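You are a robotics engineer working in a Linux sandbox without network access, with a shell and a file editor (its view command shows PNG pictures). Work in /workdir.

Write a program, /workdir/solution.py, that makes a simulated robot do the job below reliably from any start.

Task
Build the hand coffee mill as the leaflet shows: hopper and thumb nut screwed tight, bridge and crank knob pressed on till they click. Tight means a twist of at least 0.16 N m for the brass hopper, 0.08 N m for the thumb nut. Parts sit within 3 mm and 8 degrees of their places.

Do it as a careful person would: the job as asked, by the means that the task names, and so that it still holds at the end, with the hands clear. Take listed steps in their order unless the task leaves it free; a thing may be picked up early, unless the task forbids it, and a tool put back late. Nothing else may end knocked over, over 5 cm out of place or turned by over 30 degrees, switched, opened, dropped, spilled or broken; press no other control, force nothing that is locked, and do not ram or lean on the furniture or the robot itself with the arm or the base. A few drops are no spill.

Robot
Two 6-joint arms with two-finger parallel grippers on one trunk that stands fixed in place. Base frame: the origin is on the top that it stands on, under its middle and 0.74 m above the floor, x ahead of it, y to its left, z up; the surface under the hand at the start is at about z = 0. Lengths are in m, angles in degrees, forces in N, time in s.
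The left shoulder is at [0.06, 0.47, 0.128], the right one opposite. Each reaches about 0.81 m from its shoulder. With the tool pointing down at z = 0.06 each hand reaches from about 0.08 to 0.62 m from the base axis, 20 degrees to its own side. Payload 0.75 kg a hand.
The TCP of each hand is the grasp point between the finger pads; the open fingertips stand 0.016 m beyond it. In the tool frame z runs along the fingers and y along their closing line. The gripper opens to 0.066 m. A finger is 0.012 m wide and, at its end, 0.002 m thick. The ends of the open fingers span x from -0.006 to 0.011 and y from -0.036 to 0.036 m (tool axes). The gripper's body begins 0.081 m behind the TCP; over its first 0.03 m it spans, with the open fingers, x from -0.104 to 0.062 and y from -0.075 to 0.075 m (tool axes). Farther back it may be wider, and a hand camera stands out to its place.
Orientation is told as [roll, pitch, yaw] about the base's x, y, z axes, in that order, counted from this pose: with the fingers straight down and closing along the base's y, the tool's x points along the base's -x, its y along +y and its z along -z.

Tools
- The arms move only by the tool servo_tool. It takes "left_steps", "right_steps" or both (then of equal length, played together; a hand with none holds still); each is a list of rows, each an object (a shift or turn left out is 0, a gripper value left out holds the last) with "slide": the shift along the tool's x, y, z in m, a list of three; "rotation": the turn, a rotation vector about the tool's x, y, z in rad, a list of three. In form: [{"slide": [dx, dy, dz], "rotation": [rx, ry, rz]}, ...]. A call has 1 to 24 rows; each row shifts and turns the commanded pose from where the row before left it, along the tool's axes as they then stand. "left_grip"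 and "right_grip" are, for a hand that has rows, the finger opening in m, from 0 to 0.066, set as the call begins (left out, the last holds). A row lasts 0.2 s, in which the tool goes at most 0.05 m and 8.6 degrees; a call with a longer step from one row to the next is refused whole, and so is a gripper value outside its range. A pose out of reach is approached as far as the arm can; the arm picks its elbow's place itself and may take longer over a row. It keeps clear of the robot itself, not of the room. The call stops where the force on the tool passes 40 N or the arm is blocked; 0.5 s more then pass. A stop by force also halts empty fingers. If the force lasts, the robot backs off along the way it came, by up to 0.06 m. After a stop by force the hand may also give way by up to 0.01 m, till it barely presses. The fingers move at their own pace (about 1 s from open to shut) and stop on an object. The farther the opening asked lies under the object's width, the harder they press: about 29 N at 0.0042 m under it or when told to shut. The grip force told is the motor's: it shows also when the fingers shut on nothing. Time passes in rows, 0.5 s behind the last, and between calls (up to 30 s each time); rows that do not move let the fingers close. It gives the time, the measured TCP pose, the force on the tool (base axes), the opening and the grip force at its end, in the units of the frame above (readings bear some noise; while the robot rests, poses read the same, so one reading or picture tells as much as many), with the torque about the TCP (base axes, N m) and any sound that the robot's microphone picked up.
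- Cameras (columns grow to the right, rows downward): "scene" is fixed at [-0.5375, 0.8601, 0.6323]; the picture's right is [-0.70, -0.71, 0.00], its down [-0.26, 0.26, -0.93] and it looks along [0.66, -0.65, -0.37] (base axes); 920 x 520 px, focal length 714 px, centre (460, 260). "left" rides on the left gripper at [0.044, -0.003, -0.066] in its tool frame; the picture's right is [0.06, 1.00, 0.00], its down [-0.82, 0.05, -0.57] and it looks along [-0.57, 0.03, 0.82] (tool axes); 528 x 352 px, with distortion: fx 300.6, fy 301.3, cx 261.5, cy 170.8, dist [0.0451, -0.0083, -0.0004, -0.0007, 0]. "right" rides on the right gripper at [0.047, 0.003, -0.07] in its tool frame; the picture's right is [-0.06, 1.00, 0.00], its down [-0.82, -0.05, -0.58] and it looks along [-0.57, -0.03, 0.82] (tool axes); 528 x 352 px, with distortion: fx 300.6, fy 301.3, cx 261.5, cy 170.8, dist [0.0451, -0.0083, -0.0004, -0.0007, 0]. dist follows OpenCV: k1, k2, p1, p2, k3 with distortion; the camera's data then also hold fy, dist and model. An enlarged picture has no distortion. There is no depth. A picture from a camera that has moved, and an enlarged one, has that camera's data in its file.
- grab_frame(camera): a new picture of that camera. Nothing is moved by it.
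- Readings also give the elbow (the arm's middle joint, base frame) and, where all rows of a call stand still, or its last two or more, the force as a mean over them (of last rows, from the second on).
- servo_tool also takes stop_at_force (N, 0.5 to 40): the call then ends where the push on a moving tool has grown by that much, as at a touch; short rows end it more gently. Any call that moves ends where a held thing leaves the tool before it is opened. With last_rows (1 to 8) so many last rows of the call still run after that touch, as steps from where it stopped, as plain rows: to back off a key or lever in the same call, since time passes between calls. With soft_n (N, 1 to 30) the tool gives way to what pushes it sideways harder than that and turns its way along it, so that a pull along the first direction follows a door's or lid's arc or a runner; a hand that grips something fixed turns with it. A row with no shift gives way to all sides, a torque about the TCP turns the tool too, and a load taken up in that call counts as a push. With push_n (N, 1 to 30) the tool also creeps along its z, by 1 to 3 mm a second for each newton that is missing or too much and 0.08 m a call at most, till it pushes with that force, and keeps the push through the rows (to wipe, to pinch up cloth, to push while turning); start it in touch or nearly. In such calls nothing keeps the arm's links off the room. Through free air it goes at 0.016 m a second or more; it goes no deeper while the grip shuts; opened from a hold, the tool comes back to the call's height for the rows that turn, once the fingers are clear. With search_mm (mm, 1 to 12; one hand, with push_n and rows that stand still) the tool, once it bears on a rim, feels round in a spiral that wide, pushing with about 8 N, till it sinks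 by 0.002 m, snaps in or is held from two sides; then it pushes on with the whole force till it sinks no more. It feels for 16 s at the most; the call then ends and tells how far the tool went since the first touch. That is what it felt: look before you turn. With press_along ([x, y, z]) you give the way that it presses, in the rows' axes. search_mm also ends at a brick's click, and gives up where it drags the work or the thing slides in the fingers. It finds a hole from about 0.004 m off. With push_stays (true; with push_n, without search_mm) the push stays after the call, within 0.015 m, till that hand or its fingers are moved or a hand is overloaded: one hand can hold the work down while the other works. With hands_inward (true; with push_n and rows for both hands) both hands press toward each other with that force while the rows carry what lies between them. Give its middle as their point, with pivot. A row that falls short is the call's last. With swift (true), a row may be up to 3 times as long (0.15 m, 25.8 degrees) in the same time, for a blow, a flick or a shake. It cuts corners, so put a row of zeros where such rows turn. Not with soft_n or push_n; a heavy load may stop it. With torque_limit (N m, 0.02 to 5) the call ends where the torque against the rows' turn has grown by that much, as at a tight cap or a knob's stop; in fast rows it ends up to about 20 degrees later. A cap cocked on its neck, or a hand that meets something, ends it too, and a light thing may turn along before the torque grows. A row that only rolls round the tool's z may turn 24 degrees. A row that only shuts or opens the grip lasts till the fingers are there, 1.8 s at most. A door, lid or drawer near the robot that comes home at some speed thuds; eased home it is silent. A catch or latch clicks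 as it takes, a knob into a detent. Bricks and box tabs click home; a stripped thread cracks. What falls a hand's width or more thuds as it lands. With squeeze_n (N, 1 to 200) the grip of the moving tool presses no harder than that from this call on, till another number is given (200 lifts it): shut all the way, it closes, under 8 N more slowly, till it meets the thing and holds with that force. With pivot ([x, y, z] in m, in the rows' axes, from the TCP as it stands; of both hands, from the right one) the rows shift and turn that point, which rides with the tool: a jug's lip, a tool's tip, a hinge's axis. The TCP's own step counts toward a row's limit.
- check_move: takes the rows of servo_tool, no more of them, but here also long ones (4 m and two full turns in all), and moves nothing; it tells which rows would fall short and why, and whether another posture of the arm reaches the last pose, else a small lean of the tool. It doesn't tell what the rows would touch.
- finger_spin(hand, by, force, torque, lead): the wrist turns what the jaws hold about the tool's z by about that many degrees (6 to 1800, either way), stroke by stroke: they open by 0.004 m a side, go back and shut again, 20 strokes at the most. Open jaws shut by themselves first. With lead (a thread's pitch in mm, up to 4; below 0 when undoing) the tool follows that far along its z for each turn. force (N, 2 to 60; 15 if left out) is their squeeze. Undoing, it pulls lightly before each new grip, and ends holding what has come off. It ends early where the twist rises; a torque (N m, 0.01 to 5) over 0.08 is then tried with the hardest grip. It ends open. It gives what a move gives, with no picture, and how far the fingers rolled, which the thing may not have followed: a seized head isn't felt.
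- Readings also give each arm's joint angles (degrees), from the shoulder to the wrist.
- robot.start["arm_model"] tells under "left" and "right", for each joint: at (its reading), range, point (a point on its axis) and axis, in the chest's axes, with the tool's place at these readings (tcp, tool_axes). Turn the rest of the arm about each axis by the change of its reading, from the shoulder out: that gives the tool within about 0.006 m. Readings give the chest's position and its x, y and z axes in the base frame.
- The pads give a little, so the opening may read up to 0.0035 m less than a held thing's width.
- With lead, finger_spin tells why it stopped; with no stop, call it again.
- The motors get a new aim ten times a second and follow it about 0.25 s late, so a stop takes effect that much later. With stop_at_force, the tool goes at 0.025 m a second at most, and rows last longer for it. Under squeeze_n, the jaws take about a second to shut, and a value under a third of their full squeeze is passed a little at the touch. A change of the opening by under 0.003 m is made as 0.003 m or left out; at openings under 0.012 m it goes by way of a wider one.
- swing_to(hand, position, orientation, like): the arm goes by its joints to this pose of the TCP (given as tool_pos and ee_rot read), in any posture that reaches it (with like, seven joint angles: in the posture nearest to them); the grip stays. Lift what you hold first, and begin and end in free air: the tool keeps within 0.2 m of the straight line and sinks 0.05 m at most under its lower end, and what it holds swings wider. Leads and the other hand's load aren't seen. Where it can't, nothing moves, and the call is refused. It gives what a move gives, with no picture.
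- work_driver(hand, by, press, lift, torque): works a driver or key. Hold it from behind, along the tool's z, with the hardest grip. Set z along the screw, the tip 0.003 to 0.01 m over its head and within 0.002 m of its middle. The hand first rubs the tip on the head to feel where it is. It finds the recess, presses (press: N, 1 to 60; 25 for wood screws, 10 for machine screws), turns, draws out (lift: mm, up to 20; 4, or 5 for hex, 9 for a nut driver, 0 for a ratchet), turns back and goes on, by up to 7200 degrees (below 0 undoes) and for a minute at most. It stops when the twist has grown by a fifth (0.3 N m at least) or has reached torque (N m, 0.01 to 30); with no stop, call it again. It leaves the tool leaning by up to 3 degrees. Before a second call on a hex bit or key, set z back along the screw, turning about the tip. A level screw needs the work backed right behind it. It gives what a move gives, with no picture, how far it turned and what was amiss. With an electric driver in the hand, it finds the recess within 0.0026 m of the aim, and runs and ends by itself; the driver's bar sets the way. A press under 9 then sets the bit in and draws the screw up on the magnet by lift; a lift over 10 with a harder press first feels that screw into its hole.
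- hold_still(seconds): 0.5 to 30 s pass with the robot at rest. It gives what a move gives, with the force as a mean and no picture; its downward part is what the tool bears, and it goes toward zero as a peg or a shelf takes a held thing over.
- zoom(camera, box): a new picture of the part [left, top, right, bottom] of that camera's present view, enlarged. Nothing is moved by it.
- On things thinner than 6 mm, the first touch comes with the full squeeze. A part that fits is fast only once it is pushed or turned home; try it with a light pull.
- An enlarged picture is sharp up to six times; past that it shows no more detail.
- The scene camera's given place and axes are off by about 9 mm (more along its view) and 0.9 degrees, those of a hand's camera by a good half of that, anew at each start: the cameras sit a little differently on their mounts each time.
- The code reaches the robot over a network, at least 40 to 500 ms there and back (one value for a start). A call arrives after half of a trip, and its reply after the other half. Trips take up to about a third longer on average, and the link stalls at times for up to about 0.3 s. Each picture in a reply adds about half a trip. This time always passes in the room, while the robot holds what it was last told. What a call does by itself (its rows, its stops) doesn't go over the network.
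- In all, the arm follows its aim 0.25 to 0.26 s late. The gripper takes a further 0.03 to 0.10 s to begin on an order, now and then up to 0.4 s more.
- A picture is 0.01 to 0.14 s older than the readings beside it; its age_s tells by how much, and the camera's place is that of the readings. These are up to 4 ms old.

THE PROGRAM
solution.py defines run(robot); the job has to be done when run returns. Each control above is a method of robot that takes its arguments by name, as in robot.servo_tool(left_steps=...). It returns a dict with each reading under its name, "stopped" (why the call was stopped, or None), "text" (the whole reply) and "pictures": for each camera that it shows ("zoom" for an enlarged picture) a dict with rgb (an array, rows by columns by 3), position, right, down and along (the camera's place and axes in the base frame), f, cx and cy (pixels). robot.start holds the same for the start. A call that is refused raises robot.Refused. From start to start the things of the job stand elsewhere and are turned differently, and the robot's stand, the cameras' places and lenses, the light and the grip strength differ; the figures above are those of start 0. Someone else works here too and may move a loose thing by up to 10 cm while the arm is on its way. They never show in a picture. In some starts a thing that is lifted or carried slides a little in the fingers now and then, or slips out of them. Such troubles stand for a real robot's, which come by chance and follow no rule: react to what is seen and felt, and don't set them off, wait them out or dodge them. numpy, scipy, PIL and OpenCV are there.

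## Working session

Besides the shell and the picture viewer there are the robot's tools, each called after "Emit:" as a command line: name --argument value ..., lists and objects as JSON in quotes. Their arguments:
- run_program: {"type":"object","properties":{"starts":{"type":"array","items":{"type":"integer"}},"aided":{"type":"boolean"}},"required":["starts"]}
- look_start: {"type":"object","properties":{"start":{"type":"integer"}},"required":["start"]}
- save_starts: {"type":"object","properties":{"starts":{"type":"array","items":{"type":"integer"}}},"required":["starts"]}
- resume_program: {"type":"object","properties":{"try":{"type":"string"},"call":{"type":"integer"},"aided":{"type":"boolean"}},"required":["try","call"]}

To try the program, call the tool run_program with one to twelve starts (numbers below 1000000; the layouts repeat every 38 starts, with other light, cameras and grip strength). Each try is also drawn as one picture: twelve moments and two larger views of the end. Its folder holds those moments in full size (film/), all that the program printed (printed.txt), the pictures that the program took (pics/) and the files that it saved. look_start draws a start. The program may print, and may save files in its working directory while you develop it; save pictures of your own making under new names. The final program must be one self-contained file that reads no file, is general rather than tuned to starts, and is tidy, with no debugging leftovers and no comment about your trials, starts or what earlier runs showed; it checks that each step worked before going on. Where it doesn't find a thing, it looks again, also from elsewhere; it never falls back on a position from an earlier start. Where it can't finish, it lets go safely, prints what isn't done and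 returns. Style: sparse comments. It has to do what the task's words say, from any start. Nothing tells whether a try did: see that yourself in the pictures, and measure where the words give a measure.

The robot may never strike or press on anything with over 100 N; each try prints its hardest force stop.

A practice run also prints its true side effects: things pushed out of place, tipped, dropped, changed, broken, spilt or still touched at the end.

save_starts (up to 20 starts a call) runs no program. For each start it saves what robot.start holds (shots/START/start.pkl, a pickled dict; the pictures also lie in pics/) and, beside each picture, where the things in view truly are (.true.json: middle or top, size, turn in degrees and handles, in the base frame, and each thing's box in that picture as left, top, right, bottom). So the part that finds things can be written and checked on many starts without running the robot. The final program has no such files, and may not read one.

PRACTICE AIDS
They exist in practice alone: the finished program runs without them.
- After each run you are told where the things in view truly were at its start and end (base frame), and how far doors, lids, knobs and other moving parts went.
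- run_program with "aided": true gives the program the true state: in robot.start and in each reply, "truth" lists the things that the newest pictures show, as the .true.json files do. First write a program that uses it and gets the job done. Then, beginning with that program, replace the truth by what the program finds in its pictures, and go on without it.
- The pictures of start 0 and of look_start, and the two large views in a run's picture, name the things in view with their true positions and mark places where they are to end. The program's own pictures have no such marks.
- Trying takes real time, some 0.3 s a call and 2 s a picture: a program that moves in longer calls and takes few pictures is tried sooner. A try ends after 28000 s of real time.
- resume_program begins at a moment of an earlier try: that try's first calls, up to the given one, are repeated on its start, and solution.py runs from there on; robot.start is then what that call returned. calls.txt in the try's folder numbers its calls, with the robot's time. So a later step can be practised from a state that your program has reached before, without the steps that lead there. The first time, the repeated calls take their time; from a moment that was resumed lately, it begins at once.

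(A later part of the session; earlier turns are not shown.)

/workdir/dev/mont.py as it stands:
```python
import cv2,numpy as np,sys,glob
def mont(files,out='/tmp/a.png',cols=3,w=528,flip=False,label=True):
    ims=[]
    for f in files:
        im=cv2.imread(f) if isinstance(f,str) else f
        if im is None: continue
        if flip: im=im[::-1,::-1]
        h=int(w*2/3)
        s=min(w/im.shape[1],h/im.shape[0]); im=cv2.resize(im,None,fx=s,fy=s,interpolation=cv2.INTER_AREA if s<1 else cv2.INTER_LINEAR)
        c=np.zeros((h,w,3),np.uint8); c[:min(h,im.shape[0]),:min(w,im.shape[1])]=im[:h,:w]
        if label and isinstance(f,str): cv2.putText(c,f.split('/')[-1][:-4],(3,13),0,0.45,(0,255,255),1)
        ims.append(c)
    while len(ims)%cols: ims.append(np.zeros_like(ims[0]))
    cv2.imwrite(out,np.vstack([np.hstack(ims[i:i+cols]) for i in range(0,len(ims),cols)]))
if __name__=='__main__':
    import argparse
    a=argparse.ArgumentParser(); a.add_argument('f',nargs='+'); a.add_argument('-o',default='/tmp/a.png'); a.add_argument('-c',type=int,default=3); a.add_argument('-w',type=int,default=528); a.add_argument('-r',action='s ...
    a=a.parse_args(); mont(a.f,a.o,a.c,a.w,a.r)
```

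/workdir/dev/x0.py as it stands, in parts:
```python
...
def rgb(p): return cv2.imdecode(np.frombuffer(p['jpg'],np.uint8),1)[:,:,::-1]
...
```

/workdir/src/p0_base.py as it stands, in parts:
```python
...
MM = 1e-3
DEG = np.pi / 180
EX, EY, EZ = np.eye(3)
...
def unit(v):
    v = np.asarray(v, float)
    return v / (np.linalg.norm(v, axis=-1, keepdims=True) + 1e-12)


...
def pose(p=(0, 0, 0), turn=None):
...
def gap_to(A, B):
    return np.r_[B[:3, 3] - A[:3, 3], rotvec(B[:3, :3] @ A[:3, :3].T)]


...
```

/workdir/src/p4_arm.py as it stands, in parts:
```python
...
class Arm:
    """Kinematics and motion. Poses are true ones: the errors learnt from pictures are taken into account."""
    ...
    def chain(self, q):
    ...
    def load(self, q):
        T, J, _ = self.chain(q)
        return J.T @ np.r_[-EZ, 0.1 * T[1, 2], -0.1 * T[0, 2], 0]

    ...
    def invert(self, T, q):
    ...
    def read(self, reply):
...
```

```bash
cd /workdir/dev; cat > a12.py <<'EOF'
from vz import *
L=load(10)
class R: pass
r=R(); st=dict(L[0][3]); st['pictures']={k:{**p,'rgb':rgb(p)} for k,p in st['pictures'].items()}; r.start=st
arms={s:Arm(r,s) for s in('left','right')}
qa={s:arms[s].q.copy() for s in arms}
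A0=None
for n,name,kw,d in L[1:]:
    s='left'; a=arms[s]
    if name=='servo_tool':
        if 'left_steps' not in kw: continue
        for row in kw[s+'_steps']:
            a.aim=a.aim@pose(row['slide'],row.get('rotation',[0,0,0])); qa[s]=a.invert(a.aim,qa[s])
    a.read(d)
    T=a.chain(a.q)[0]
    if A0 is None: A0=a.aim.copy(); rad=unit((T[:3,3]-a.shoulder)*[1,1,0]); B=np.array([rad,np.cross(EZ,rad),EZ]); print(d['text'])
    g0=gap_to(A0,a.aim); g=gap_to(A0,T)
    if n<70: print(n,name[:4],'cmd',B@g0[:3]/MM,B@g0[3:]/DEG,' meas',B@g[:3]/MM,B@g[3:]/DEG,d['left_joint angles'],B@a.force, B@d['left_torque'])
EOF
python3 a12.py
```

```text
time: 6.8
left_tool_pos: [0.1995, 0.0004, 0.1963]
left_ee_rot: [-0.2, 0.6, -70.1]
left_ft_force: [-0.8, 0.9, -2.6]
left_torque: [-0.08, -0.11, 0.09]
left_finger_gap: 0.0659
left_gripper_force: 0.1
left_joint angles: [73.4, 28.0, 0.0, 56.0, 0.2, 96.6, 3.2]
left_elbow: [0.1147, 0.285, 0.3653]
right_tool_pos: [0.2991, -0.3013, 0.2497]
right_ee_rot: [-0.3, 0.0, 28.6]
right_ft_force: [-3.5, -2.6, -2.3]
right_torque: [0.05, -0.07, 0.08]
right_finger_gap: 0.0659
right_gripper_force: 0.0
right_joint angles: [35.4, -12.5, 0.0, 99.5, -0.3, 93.0, 6.7]
right_elbow: [0.0542, -0.474, 0.4341]
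left joints allow a turn about the tool's z of: [170.0, -170.0]
chest position: [0.0, 0.0001, 0.128]
chest axes: [[1.0, 0.0, 0.0], [0.0, 1.0, 0.0], [0.0, 0.0, 1.0]]
2 serv cmd [0. 0. 0.] [0. 0. 0.]  meas [ -0.46  -0.36 -16.38] [-0.23  2.28 -0.1 ] [73.4, 28.0, 0.0, 56.0, 0.2, 96.6, 3.2] [-1.09 -0.51 -2.6 ] [ 0.08 -0.11  0.09]
3 serv cmd [ 0.29  0.   -1.71] [-0.   0.2  0. ]  meas [ -0.14  -0.35 -16.28] [-0.23  2.18 -0.1 ] [73.4, 28.0, 0.0, 56.0, 0.2, 96.5, 3.2] [ 4.75 -0.16 -0.3 ] [0.06 0.1  0.05]
4 serv cmd [ 0.58  0.   -3.43] [-0.   0.4  0. ]  meas [  0.05  -0.41 -16.18] [-0.22  2.08 -0.1 ] [73.4, 28.0, 0.0, 56.0, 0.2, 96.4, 3.2] [ 3.33 -1.09  2.7 ] [0.08 0.06 0.04]
5 serv cmd [ 0.86  0.   -5.14] [-0.   0.6  0. ]  meas [ -0.46  -0.36 -16.18] [-0.23  2.18 -0.1 ] [73.4, 28.0, 0.0, 56.0, 0.2, 96.5, 3.2] [-5.43 -0.37 -2.1 ] [-0.04 -0.08  0.04]
6 serv cmd [ 1.13  0.   -6.86] [-0.   0.8  0. ]  meas [  0.08  -0.32 -16.18] [-0.22  2.08 -0.1 ] [73.4, 28.0, 0.0, 56.0, 0.2, 96.4, 3.2] [ 1.45 -0.74  1.5 ] [-0.07  0.07  0.03]
7 serv cmd [ 1.4   0.   -8.57] [-0.  1.  0.]  meas [  0.75  -0.51 -16.98] [-0.22  1.98 -0.1 ] [73.4, 28.0, 0.0, 56.1, 0.2, 96.1, 3.2] [ 3.55 -0.33  3.4 ] [-0.06  0.12  0.02]
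8 serv cmd [  1.67   0.   -10.29] [-0.   1.2  0. ]  meas [  0.28   0.36 -17.38] [-0.02  2.09 -0.1 ] [73.4, 28.1, 0.0, 56.1, 0.0, 96.3, 3.2] [-5.93 -0.64  0.  ] [-0.03 -0.11  0.01]
9 serv cmd [  1.92   0.   -12.01] [-0.   1.4  0. ]  meas [ -0.66   0.01 -20.78] [-0.07  2.89 -0.1 ] [73.4, 28.5, 0.0, 56.1, 0.1, 96.6, 3.2] [-13.32  -0.95  -3.2 ] [ 0.02 -0.14  0.04]
10 serv cmd [  2.17   0.   -13.73] [-0.   1.6  0. ]  meas [  0.63   0.15 -21.68] [-0.07  2.79 -0.1 ] [73.4, 28.6, 0.0, 56.1, 0.1, 96.4, 3.2] [-2.47  0.11  1.2 ] [ 0.04  0.08 -0.03]
11 hold cmd [  2.17   0.   -13.73] [-0.   1.6  0. ]  meas [  0.63   0.15 -21.98] [-0.07  2.79 -0.1 ] [73.4, 28.7, 0.0, 56.1, 0.1, 96.4, 3.2] [-2.96  0.57  1.5 ] [0.06 0.13 0.02]
12 serv cmd [  1.92   0.   -12.01] [-0.   1.4  0. ]  meas [  0.22   0.16 -22.08] [-0.07  2.89 -0.1 ] [73.4, 28.7, 0.0, 56.1, 0.1, 96.5, 3.2] [-7.48  0.45 -2.7 ] [ 0.06 -0.12 -0.02]
13 serv cmd [  1.67   0.   -10.29] [-0.   1.2  0. ]  meas [ -0.44   0.05 -22.28] [-0.08  3.09 -0.1 ] [73.4, 28.7, 0.0, 56.0, 0.1, 96.7, 3.2] [-6.53 -0.56 -2.4 ] [ 0.08  0.09 -0.01]
14 serv cmd [ 1.4   0.   -8.57] [-0.  1.  0.]  meas [ -0.28  -0.11 -21.38] [-0.18  3.08 -0.1 ] [73.4, 28.7, 0.0, 55.9, 0.1, 96.8, 3.2] [-10.77  -0.45  -4.  ] [ 0.05 -0.12  0.  ]
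15 serv cmd [ 1.13  0.   -6.86] [-0.   0.8  0. ]  meas [  1.77   0.12 -20.28] [-0.05  2.49 -0.1 ] [73.4, 28.7, 0.0, 55.7, 0.1, 96.5, 3.2] [ 6.75 -0.44  2.2 ] [-0.1   0.1   0.03]
16 serv cmd [ 0.86  0.   -5.14] [-0.   0.6  0. ]  meas [  1.36   0.14 -20.28] [-0.05  2.59 -0.1 ] [73.4, 28.7, 0.0, 55.7, 0.0, 96.6, 3.2] [ 1.81 -0.22 -1.4 ] [-0.08 -0.11 -0.03]
17 serv cmd [ 0.58  0.   -3.43] [-0.   0.4  0. ]  meas [  0.22   0.16 -20.18] [-0.07  2.89 -0.1 ] [73.4, 28.7, 0.0, 55.6, 0.0, 96.9, 3.2] [-0.9   0.48 -2.5 ] [-0.07 -0.07 -0.04]
18 serv cmd [ 0.29  0.   -1.71] [-0.   0.2  0. ]  meas [  1.83   0.31 -20.18] [-0.04  2.39 -0.1 ] [73.4, 28.7, 0.0, 55.7, 0.0, 96.4, 3.2] [16.09  0.44  3.7 ] [ 0.03  0.11 -0.01]
19 serv cmd [-0. -0. -0.] [-0.  0.  0.]  meas [  1.29   0.26 -20.08] [-0.05  2.49 -0.1 ] [73.4, 28.7, 0.0, 55.7, 0.0, 96.5, 3.2] [ 8.8  -0.22 -0.4 ] [ 0.05 -0.09 -0.03]
20 serv cmd [-0.3  -0.    1.71] [ 0.  -0.2  0. ]  meas [  0.34   0.23 -19.88] [-0.07  2.79 -0.1 ] [73.4, 28.6, 0.0, 55.7, 0.0, 96.8, 3.2] [ 2.6  -0.04 -3.  ] [ 0.01 -0.08 -0.03]
21 serv cmd [-0.6  -0.    3.42] [ 0.  -0.4  0. ]  meas [  1.09  -0.41 -17.08] [-0.12  2.08 -0.1 ] [73.4, 28.4, 0.0, 55.6, 0.2, 96.6, 3.2] [12.05  0.18  1.3 ] [0.06 0.1  0.04]
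22 serv cmd [-0.91 -0.    5.13] [ 0.  -0.6  0. ]  meas [  0.87  -0.45 -16.28] [-0.12  2.08 -0.1 ] [73.4, 28.3, 0.0, 55.6, 0.2, 96.6, 3.2] [ 9.85 -0.21 -0.2 ] [ 0.03 -0.1   0.02]
23 serv cmd [-1.23 -0.    6.84] [ 0.  -0.8  0. ]  meas [  0.39  -0.31 -13.88] [-0.11  1.88 -0.1 ] [73.4, 28.0, 0.0, 55.6, 0.2, 96.6, 3.2] [9.55 0.19 0.  ] [0.01 0.03 0.01]
24 hold cmd [-1.23 -0.    6.84] [ 0.  -0.8  0. ]  meas [  0.59  -0.36 -13.28] [-0.11  1.78 -0.1 ] [73.4, 27.9, 0.0, 55.6, 0.2, 96.6, 3.2] [6.92 0.13 0.  ] [ 0.01 -0.01 -0.01]
25 serv cmd [-0.91 -0.    5.13] [ 0.  -0.6  0. ]  meas [  1.05  -0.19 -13.08] [-0.19  1.58 -0.1 ] [73.4, 27.9, 0.0, 55.6, 0.2, 96.4, 3.2] [12.35  0.5   3.5 ] [0.04 0.12 0.03]
26 serv cmd [-0.6  -0.    3.42] [ 0.  -0.4  0. ]  meas [ -0.21  -0.23 -14.48] [-0.12  1.98 -0.1 ] [73.4, 27.9, 0.0, 55.8, 0.2, 96.6, 3.2] [-2.67 -0.56 -3.6 ] [ 0.07 -0.07  0.02]
27 serv cmd [-0.3  -0.    1.71] [ 0.  -0.2  0. ]  meas [  0.11  -0.22 -14.28] [-0.21  1.88 -0.1 ] [73.4, 27.9, 0.0, 55.8, 0.2, 96.6, 3.2] [ 4.35 -0.46  1.2 ] [0.06 0.12 0.05]
28 serv cmd [-0. -0. -0.] [-0.  0.  0.]  meas [  1.03  -0.28 -14.38] [-0.19  1.58 -0.1 ] [73.4, 27.9, 0.0, 55.9, 0.2, 96.2, 3.2] [ 8.64 -1.11  3.  ] [0.07 0.12 0.02]
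29 hold cmd [-0. -0. -0.] [-0.  0.  0.]  meas [  1.03  -0.28 -14.68] [-0.19  1.58 -0.1 ] [73.4, 27.9, 0.0, 56.0, 0.2, 96.1, 3.2] [7.   0.74 2.3 ] [0.07 0.08 0.01]
30 serv cmd [  2.05   0.   -12.87] [-0.   1.5  0. ]  meas [  0.83  -0.23 -21.28] [-0.16  2.68 -0.1 ] [73.4, 28.6, 0.0, 56.0, 0.2, 96.4, 3.2] [-9.58 -0.29 -2.3 ] [-0.01 -0.13  0.  ]
31 hold cmd [  2.05   0.   -12.87] [-0.   1.5  0. ]  meas [  0.9   -0.35 -22.28] [-0.16  2.78 -0.1 ] [73.4, 28.7, 0.0, 56.0, 0.2, 96.4, 3.2] [-10.37  -0.15  -2.9 ] [-0.01 -0.11  0.03]
32 hold cmd [  2.05   0.   -12.87] [-0.   1.5  0. ]  meas [  1.03  -0.28 -22.28] [-0.16  2.78 -0.1 ] [73.4, 28.8, 0.0, 55.9, 0.2, 96.4, 3.2] [-10.9   -0.52  -3.1 ] [-0.   -0.08  0.02]
33 hold cmd [  2.05   0.   -12.87] [-0.   1.5  0. ]  meas [  1.44  -0.3  -22.58] [-0.16  2.78 -0.1 ] [73.4, 28.9, 0.0, 55.8, 0.2, 96.5, 3.2] [-6.78 -0.7  -2.  ] [-0.06 -0.05  0.02]
34 serv cmd [-0. -0. -0.] [-0.  0.  0.]  meas [  1.3   -0.05 -19.38] [-0.04  2.39 -0.1 ] [73.4, 28.5, 0.0, 55.8, 0.1, 96.4, 3.2] [15.38 -0.19  4.2 ] [ 0.07  0.1  -0.02]
35 hold cmd [-0. -0. -0.] [-0.  0.  0.]  meas [  1.27  -0.15 -18.98] [-0.14  2.28 -0.1 ] [73.4, 28.4, 0.0, 55.9, 0.1, 96.4, 3.2] [15.93  0.59  4.3 ] [ 0.07  0.13 -0.01]
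36 hold cmd [-0. -0. -0.] [-0.  0.  0.]  meas [  0.93  -0.26 -18.48] [-0.14  2.28 -0.1 ] [73.4, 28.3, 0.0, 55.9, 0.1, 96.4, 3.2] [13.74 -0.12  3.1 ] [ 0.02  0.08 -0.02]
37 hold cmd [-0. -0. -0.] [-0.  0.  0.]  meas [  0.42  -0.21 -17.68] [-0.13  2.18 -0.1 ] [73.4, 28.2, 0.0, 56.1, 0.1, 96.3, 3.2] [10.2   0.62  2.  ] [ 0.04  0.06 -0.02]
38 serv cmd [-0.55 -0.   -1.06] [-0.   0.2  0. ]  meas [  0.74  -0.2  -17.58] [-0.12  2.08 -0.1 ] [73.4, 28.1, 0.0, 56.1, 0.1, 96.2, 3.2] [11.15 -0.39  2.3 ] [0.04 0.1  0.03]
39 serv cmd [-1.1  -0.   -2.11] [-0.   0.4  0. ]  meas [ -0.5   -0.14 -17.98] [-0.14  2.38 -0.2 ] [73.4, 28.1, 0.0, 56.1, 0.1, 96.4, 3.2] [ 5.37  0.18 -0.9 ] [ 0.09 -0.08 -0.05]
40 serv cmd [-1.66 -0.   -3.16] [-0.   0.6  0. ]  meas [ -0.94  -0.22 -18.48] [-0.14  2.48 -0.2 ] [73.4, 28.1, 0.0, 56.2, 0.1, 96.5, 3.2] [ 4.71  0.06 -0.5 ] [ 0.09 -0.07  0.02]
41 serv cmd [-2.22 -0.   -4.21] [-0.   0.8  0. ]  meas [ -0.68  -0.4  -19.38] [-0.14  2.48 -0.2 ] [73.4, 28.1, 0.0, 56.4, 0.1, 96.3, 3.2] [12.62 -0.72  3.8 ] [0.04 0.09 0.04]
42 serv cmd [-2.78 -0.   -5.26] [-0.  1.  0.]  meas [ -0.8   -0.47 -19.48] [-0.14  2.48 -0.2 ] [73.4, 28.1, 0.0, 56.5, 0.2, 96.3, 3.2] [ 9.73 -0.6   2.6 ] [ 0.04 -0.03  0.08]
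43 serv cmd [-3.35 -0.   -6.31] [-0.   1.2  0. ]  meas [ -2.07  -0.51 -19.28] [-0.17  2.88 -0.2 ] [73.4, 28.1, 0.0, 56.5, 0.2, 96.6, 3.2] [ 5.53 -0.7   1.5 ] [-0.04 -0.09  0.01]
44 serv cmd [-3.92 -0.   -7.35] [-0.   1.4  0. ]  meas [ -2.52  -0.27 -20.78] [-0.18  2.98 -0.1 ] [73.4, 28.1, 0.0, 56.7, 0.2, 96.5, 3.2] [11.19 -0.61  4.5 ] [-0.02  0.13 -0.02]
45 serv cmd [-4.5  -0.   -8.39] [-0.   1.6  0. ]  meas [ -4.19  -0.3  -21.08] [-0.11  3.49 -0.1 ] [73.4, 28.1, 0.0, 56.9, 0.1, 96.9, 3.2] [-1.98 -0.35 -2.2 ] [-0.05 -0.08  0.03]
46 hold cmd [-4.5  -0.   -8.39] [-0.   1.6  0. ]  meas [ -4.17  -0.2  -20.88] [-0.1   3.49 -0.2 ] [73.4, 28.1, 0.0, 56.8, 0.1, 97.0, 3.2] [-2.84  0.63 -1.4 ] [-0.05 -0.09 -0.02]
47 serv cmd [-3.92 -0.   -7.35] [-0.   1.4  0. ]  meas [ -4.64  -0.38 -20.28] [-0.12  3.69 -0.2 ] [73.4, 28.1, 0.0, 56.7, 0.1, 97.2, 3.2] [-9.45 -0.22 -4.6 ] [-0.05 -0.1   0.  ]
48 serv cmd [-3.35 -0.   -6.31] [-0.   1.2  0. ]  meas [ -3.07  -0.01 -20.48] [-0.09  3.19 -0.1 ] [73.4, 28.1, 0.0, 56.7, 0.1, 96.7, 3.2] [-0.64 -0.75 -2.4 ] [-0.04 -0.06 -0.04]
49 serv cmd [-2.78 -0.   -5.26] [-0.  1.  0.]  meas [ -3.19  -0.08 -20.28] [-0.09  3.19 -0.1 ] [73.4, 28.1, 0.0, 56.7, 0.0, 96.8, 3.2] [-2.52 -0.4  -2.1 ] [-0.08 -0.1  -0.04]
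50 serv cmd [-2.22 -0.   -4.21] [-0.   0.8  0. ]  meas [ -2.85  -0.7  -19.38] [-0.28  3.07 -0.2 ] [73.4, 28.1, 0.0, 56.5, 0.2, 96.8, 3.2] [-0.99  0.19 -1.3 ] [0.05 0.11 0.03]
51 serv cmd [-1.66 -0.   -3.16] [-0.   0.6  0. ]  meas [ -2.45  -0.4  -19.28] [-0.17  2.98 -0.2 ] [73.4, 28.1, 0.0, 56.5, 0.2, 96.7, 3.2] [-5.82  0.06 -3.5 ] [-0.04  0.   -0.01]
52 serv cmd [-1.1  -0.   -2.11] [-0.   0.4  0. ]  meas [ -1.91  -0.35 -17.18] [-0.16  2.68 -0.2 ] [73.4, 28.1, 0.0, 56.1, 0.1, 96.9, 3.2] [-8.73 -0.95 -4.7 ] [-0.03 -0.12 -0.01]
53 serv cmd [-0.55 -0.   -1.06] [-0.   0.2  0. ]  meas [ -0.98  -0.   -16.28] [-0.04  2.39 -0.2 ] [73.4, 28.1, 0.0, 56.0, 0.1, 96.8, 3.2] [-1.75  0.42 -1.8 ] [-0.08  0.04 -0.03]
54 serv cmd [-0. -0. -0.] [-0.  0.  0.]  meas [ -0.84  -0.25 -14.98] [-0.04  2.39 -0.2 ] [73.4, 28.1, 0.0, 55.7, 0.1, 97.0, 3.2] [-7.75 -0.1  -4.9 ] [-0.03 -0.1  -0.04]
55 serv cmd [0.55 0.   1.06] [ 0.  -0.2  0. ]  meas [ -0.66   0.01 -14.78] [ 0.06  2.29 -0.1 ] [73.4, 28.0, 0.0, 55.7, 0.0, 96.9, 3.2] [-6.35 -0.3  -5.  ] [-0.06 -0.05  0.01]
56 serv cmd [1.09 0.   2.12] [ 0.  -0.4  0. ]  meas [  1.46   0.11 -14.78] [ 0.    1.69 -0.1 ] [73.4, 28.0, 0.0, 55.7, 0.0, 96.3, 3.2] [ 1.82  0.5  -0.7 ] [0.02 0.05 0.  ]
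57 serv cmd [1.63 0.   3.18] [ 0.  -0.6  0. ]  meas [  1.26   0.17 -14.68] [ 0.    1.69 -0.1 ] [73.4, 28.0, 0.0, 55.7, 0.0, 96.4, 3.2] [-5.27 -0.52 -4.6 ] [-0.01 -0.1  -0.02]
58 serv cmd [2.16 0.   4.24] [ 0.  -0.8  0. ]  meas [  1.55   0.08 -11.58] [ 0.01  1.49 -0.2 ] [73.4, 28.0, 0.0, 55.1, 0.0, 96.8, 3.2] [-7.47  0.13 -4.2 ] [ 0.01 -0.11 -0.03]
59 hold cmd [2.16 0.   4.24] [ 0.  -0.8  0. ]  meas [  1.74   0.02 -11.08] [ 0.01  1.49 -0.2 ] [73.4, 28.0, 0.0, 55.0, 0.0, 96.8, 3.2] [-7.01  1.35 -4.3 ] [-0.01 -0.09 -0.02]
60 serv cmd [1.63 0.   3.18] [ 0.  -0.6  0. ]  meas [  1.71  -0.07 -10.98] [ 0.02  1.39 -0.2 ] [73.4, 28.0, 0.0, 55.0, 0.0, 96.8, 3.2] [ 0.86 -0.26  0.8 ] [ 0.01  0.07 -0.04]
61 serv cmd [1.09 0.   2.12] [ 0.  -0.4  0. ]  meas [  2.66  -0.04 -11.38] [ 0.03  1.19 -0.2 ] [73.4, 28.0, 0.0, 55.1, 0.0, 96.5, 3.2] [10.5   0.22  4.4 ] [-0.02  0.07 -0.02]
62 serv cmd [0.55 0.   1.06] [ 0.  -0.2  0. ]  meas [  0.6    0.05 -13.18] [-0.01  1.89 -0.2 ] [73.4, 28.0, 0.0, 55.4, 0.0, 96.8, 3.2] [-3.59  0.55 -3.  ] [-0.09 -0.09 -0.03]
63 serv cmd [-0. -0. -0.] [-0.  0.  0.]  meas [  0.73   0.12 -13.18] [-0.    1.79 -0.2 ] [73.4, 28.0, 0.0, 55.4, 0.0, 96.7, 3.2] [2.98 0.89 1.3 ] [-0.07  0.09 -0.08]
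64 hold cmd [-0. -0. -0.] [-0.  0.  0.]  meas [  0.8   -0.01 -13.08] [ 0.1   1.79 -0.2 ] [73.4, 28.0, 0.0, 55.5, 0.0, 96.7, 3.2] [ 3.47 -0.61  0.1 ] [-0.05  0.08  0.  ]
65 serv cmd [-4.21 -0.   -7.87] [-0.   1.5  0. ]  meas [ -3.47  -0.31 -22.28] [-0.09  3.19 -0.2 ] [73.4, 28.0, 0.0, 57.2, 0.1, 96.3, 3.2] [4.9 0.  0.8] [-0.03 -0.05 -0.01]
66 hold cmd [-4.21 -0.   -7.87] [-0.   1.5  0. ]  meas [ -4.22  -0.39 -21.88] [-0.    3.49 -0.2 ] [73.4, 28.0, 0.0, 57.2, 0.0, 96.7, 3.2] [-1.57 -0.37 -1.5 ] [-0.02 -0.1  -0.03]
67 hold cmd [-4.21 -0.   -7.87] [-0.   1.5  0. ]  meas [ -4.16  -0.52 -21.58] [-0.    3.49 -0.2 ] [73.4, 28.0, 0.0, 57.2, 0.0, 96.7, 3.2] [-0.7  0.1 -1.4] [-0.07 -0.08 -0.04]
68 hold cmd [-4.21 -0.   -7.87] [-0.   1.5  0. ]  meas [ -4.53  -0.72 -20.98] [ 0.    3.39 -0.2 ] [73.5, 27.9, 0.0, 57.1, 0.0, 96.7, 3.2] [-0.44  0.97 -1.2 ] [-0.07 -0.07 -0.03]
69 serv cmd [-0. -0. -0.] [-0.  0.  0.]  meas [ -1.33  -0.84 -15.48] [-0.14  2.38 -0.2 ] [73.5, 27.9, 0.0, 56.0, 0.1, 96.8, 3.2] [-6.26 -0.02 -4.  ] [0.04 0.01 0.03]
```

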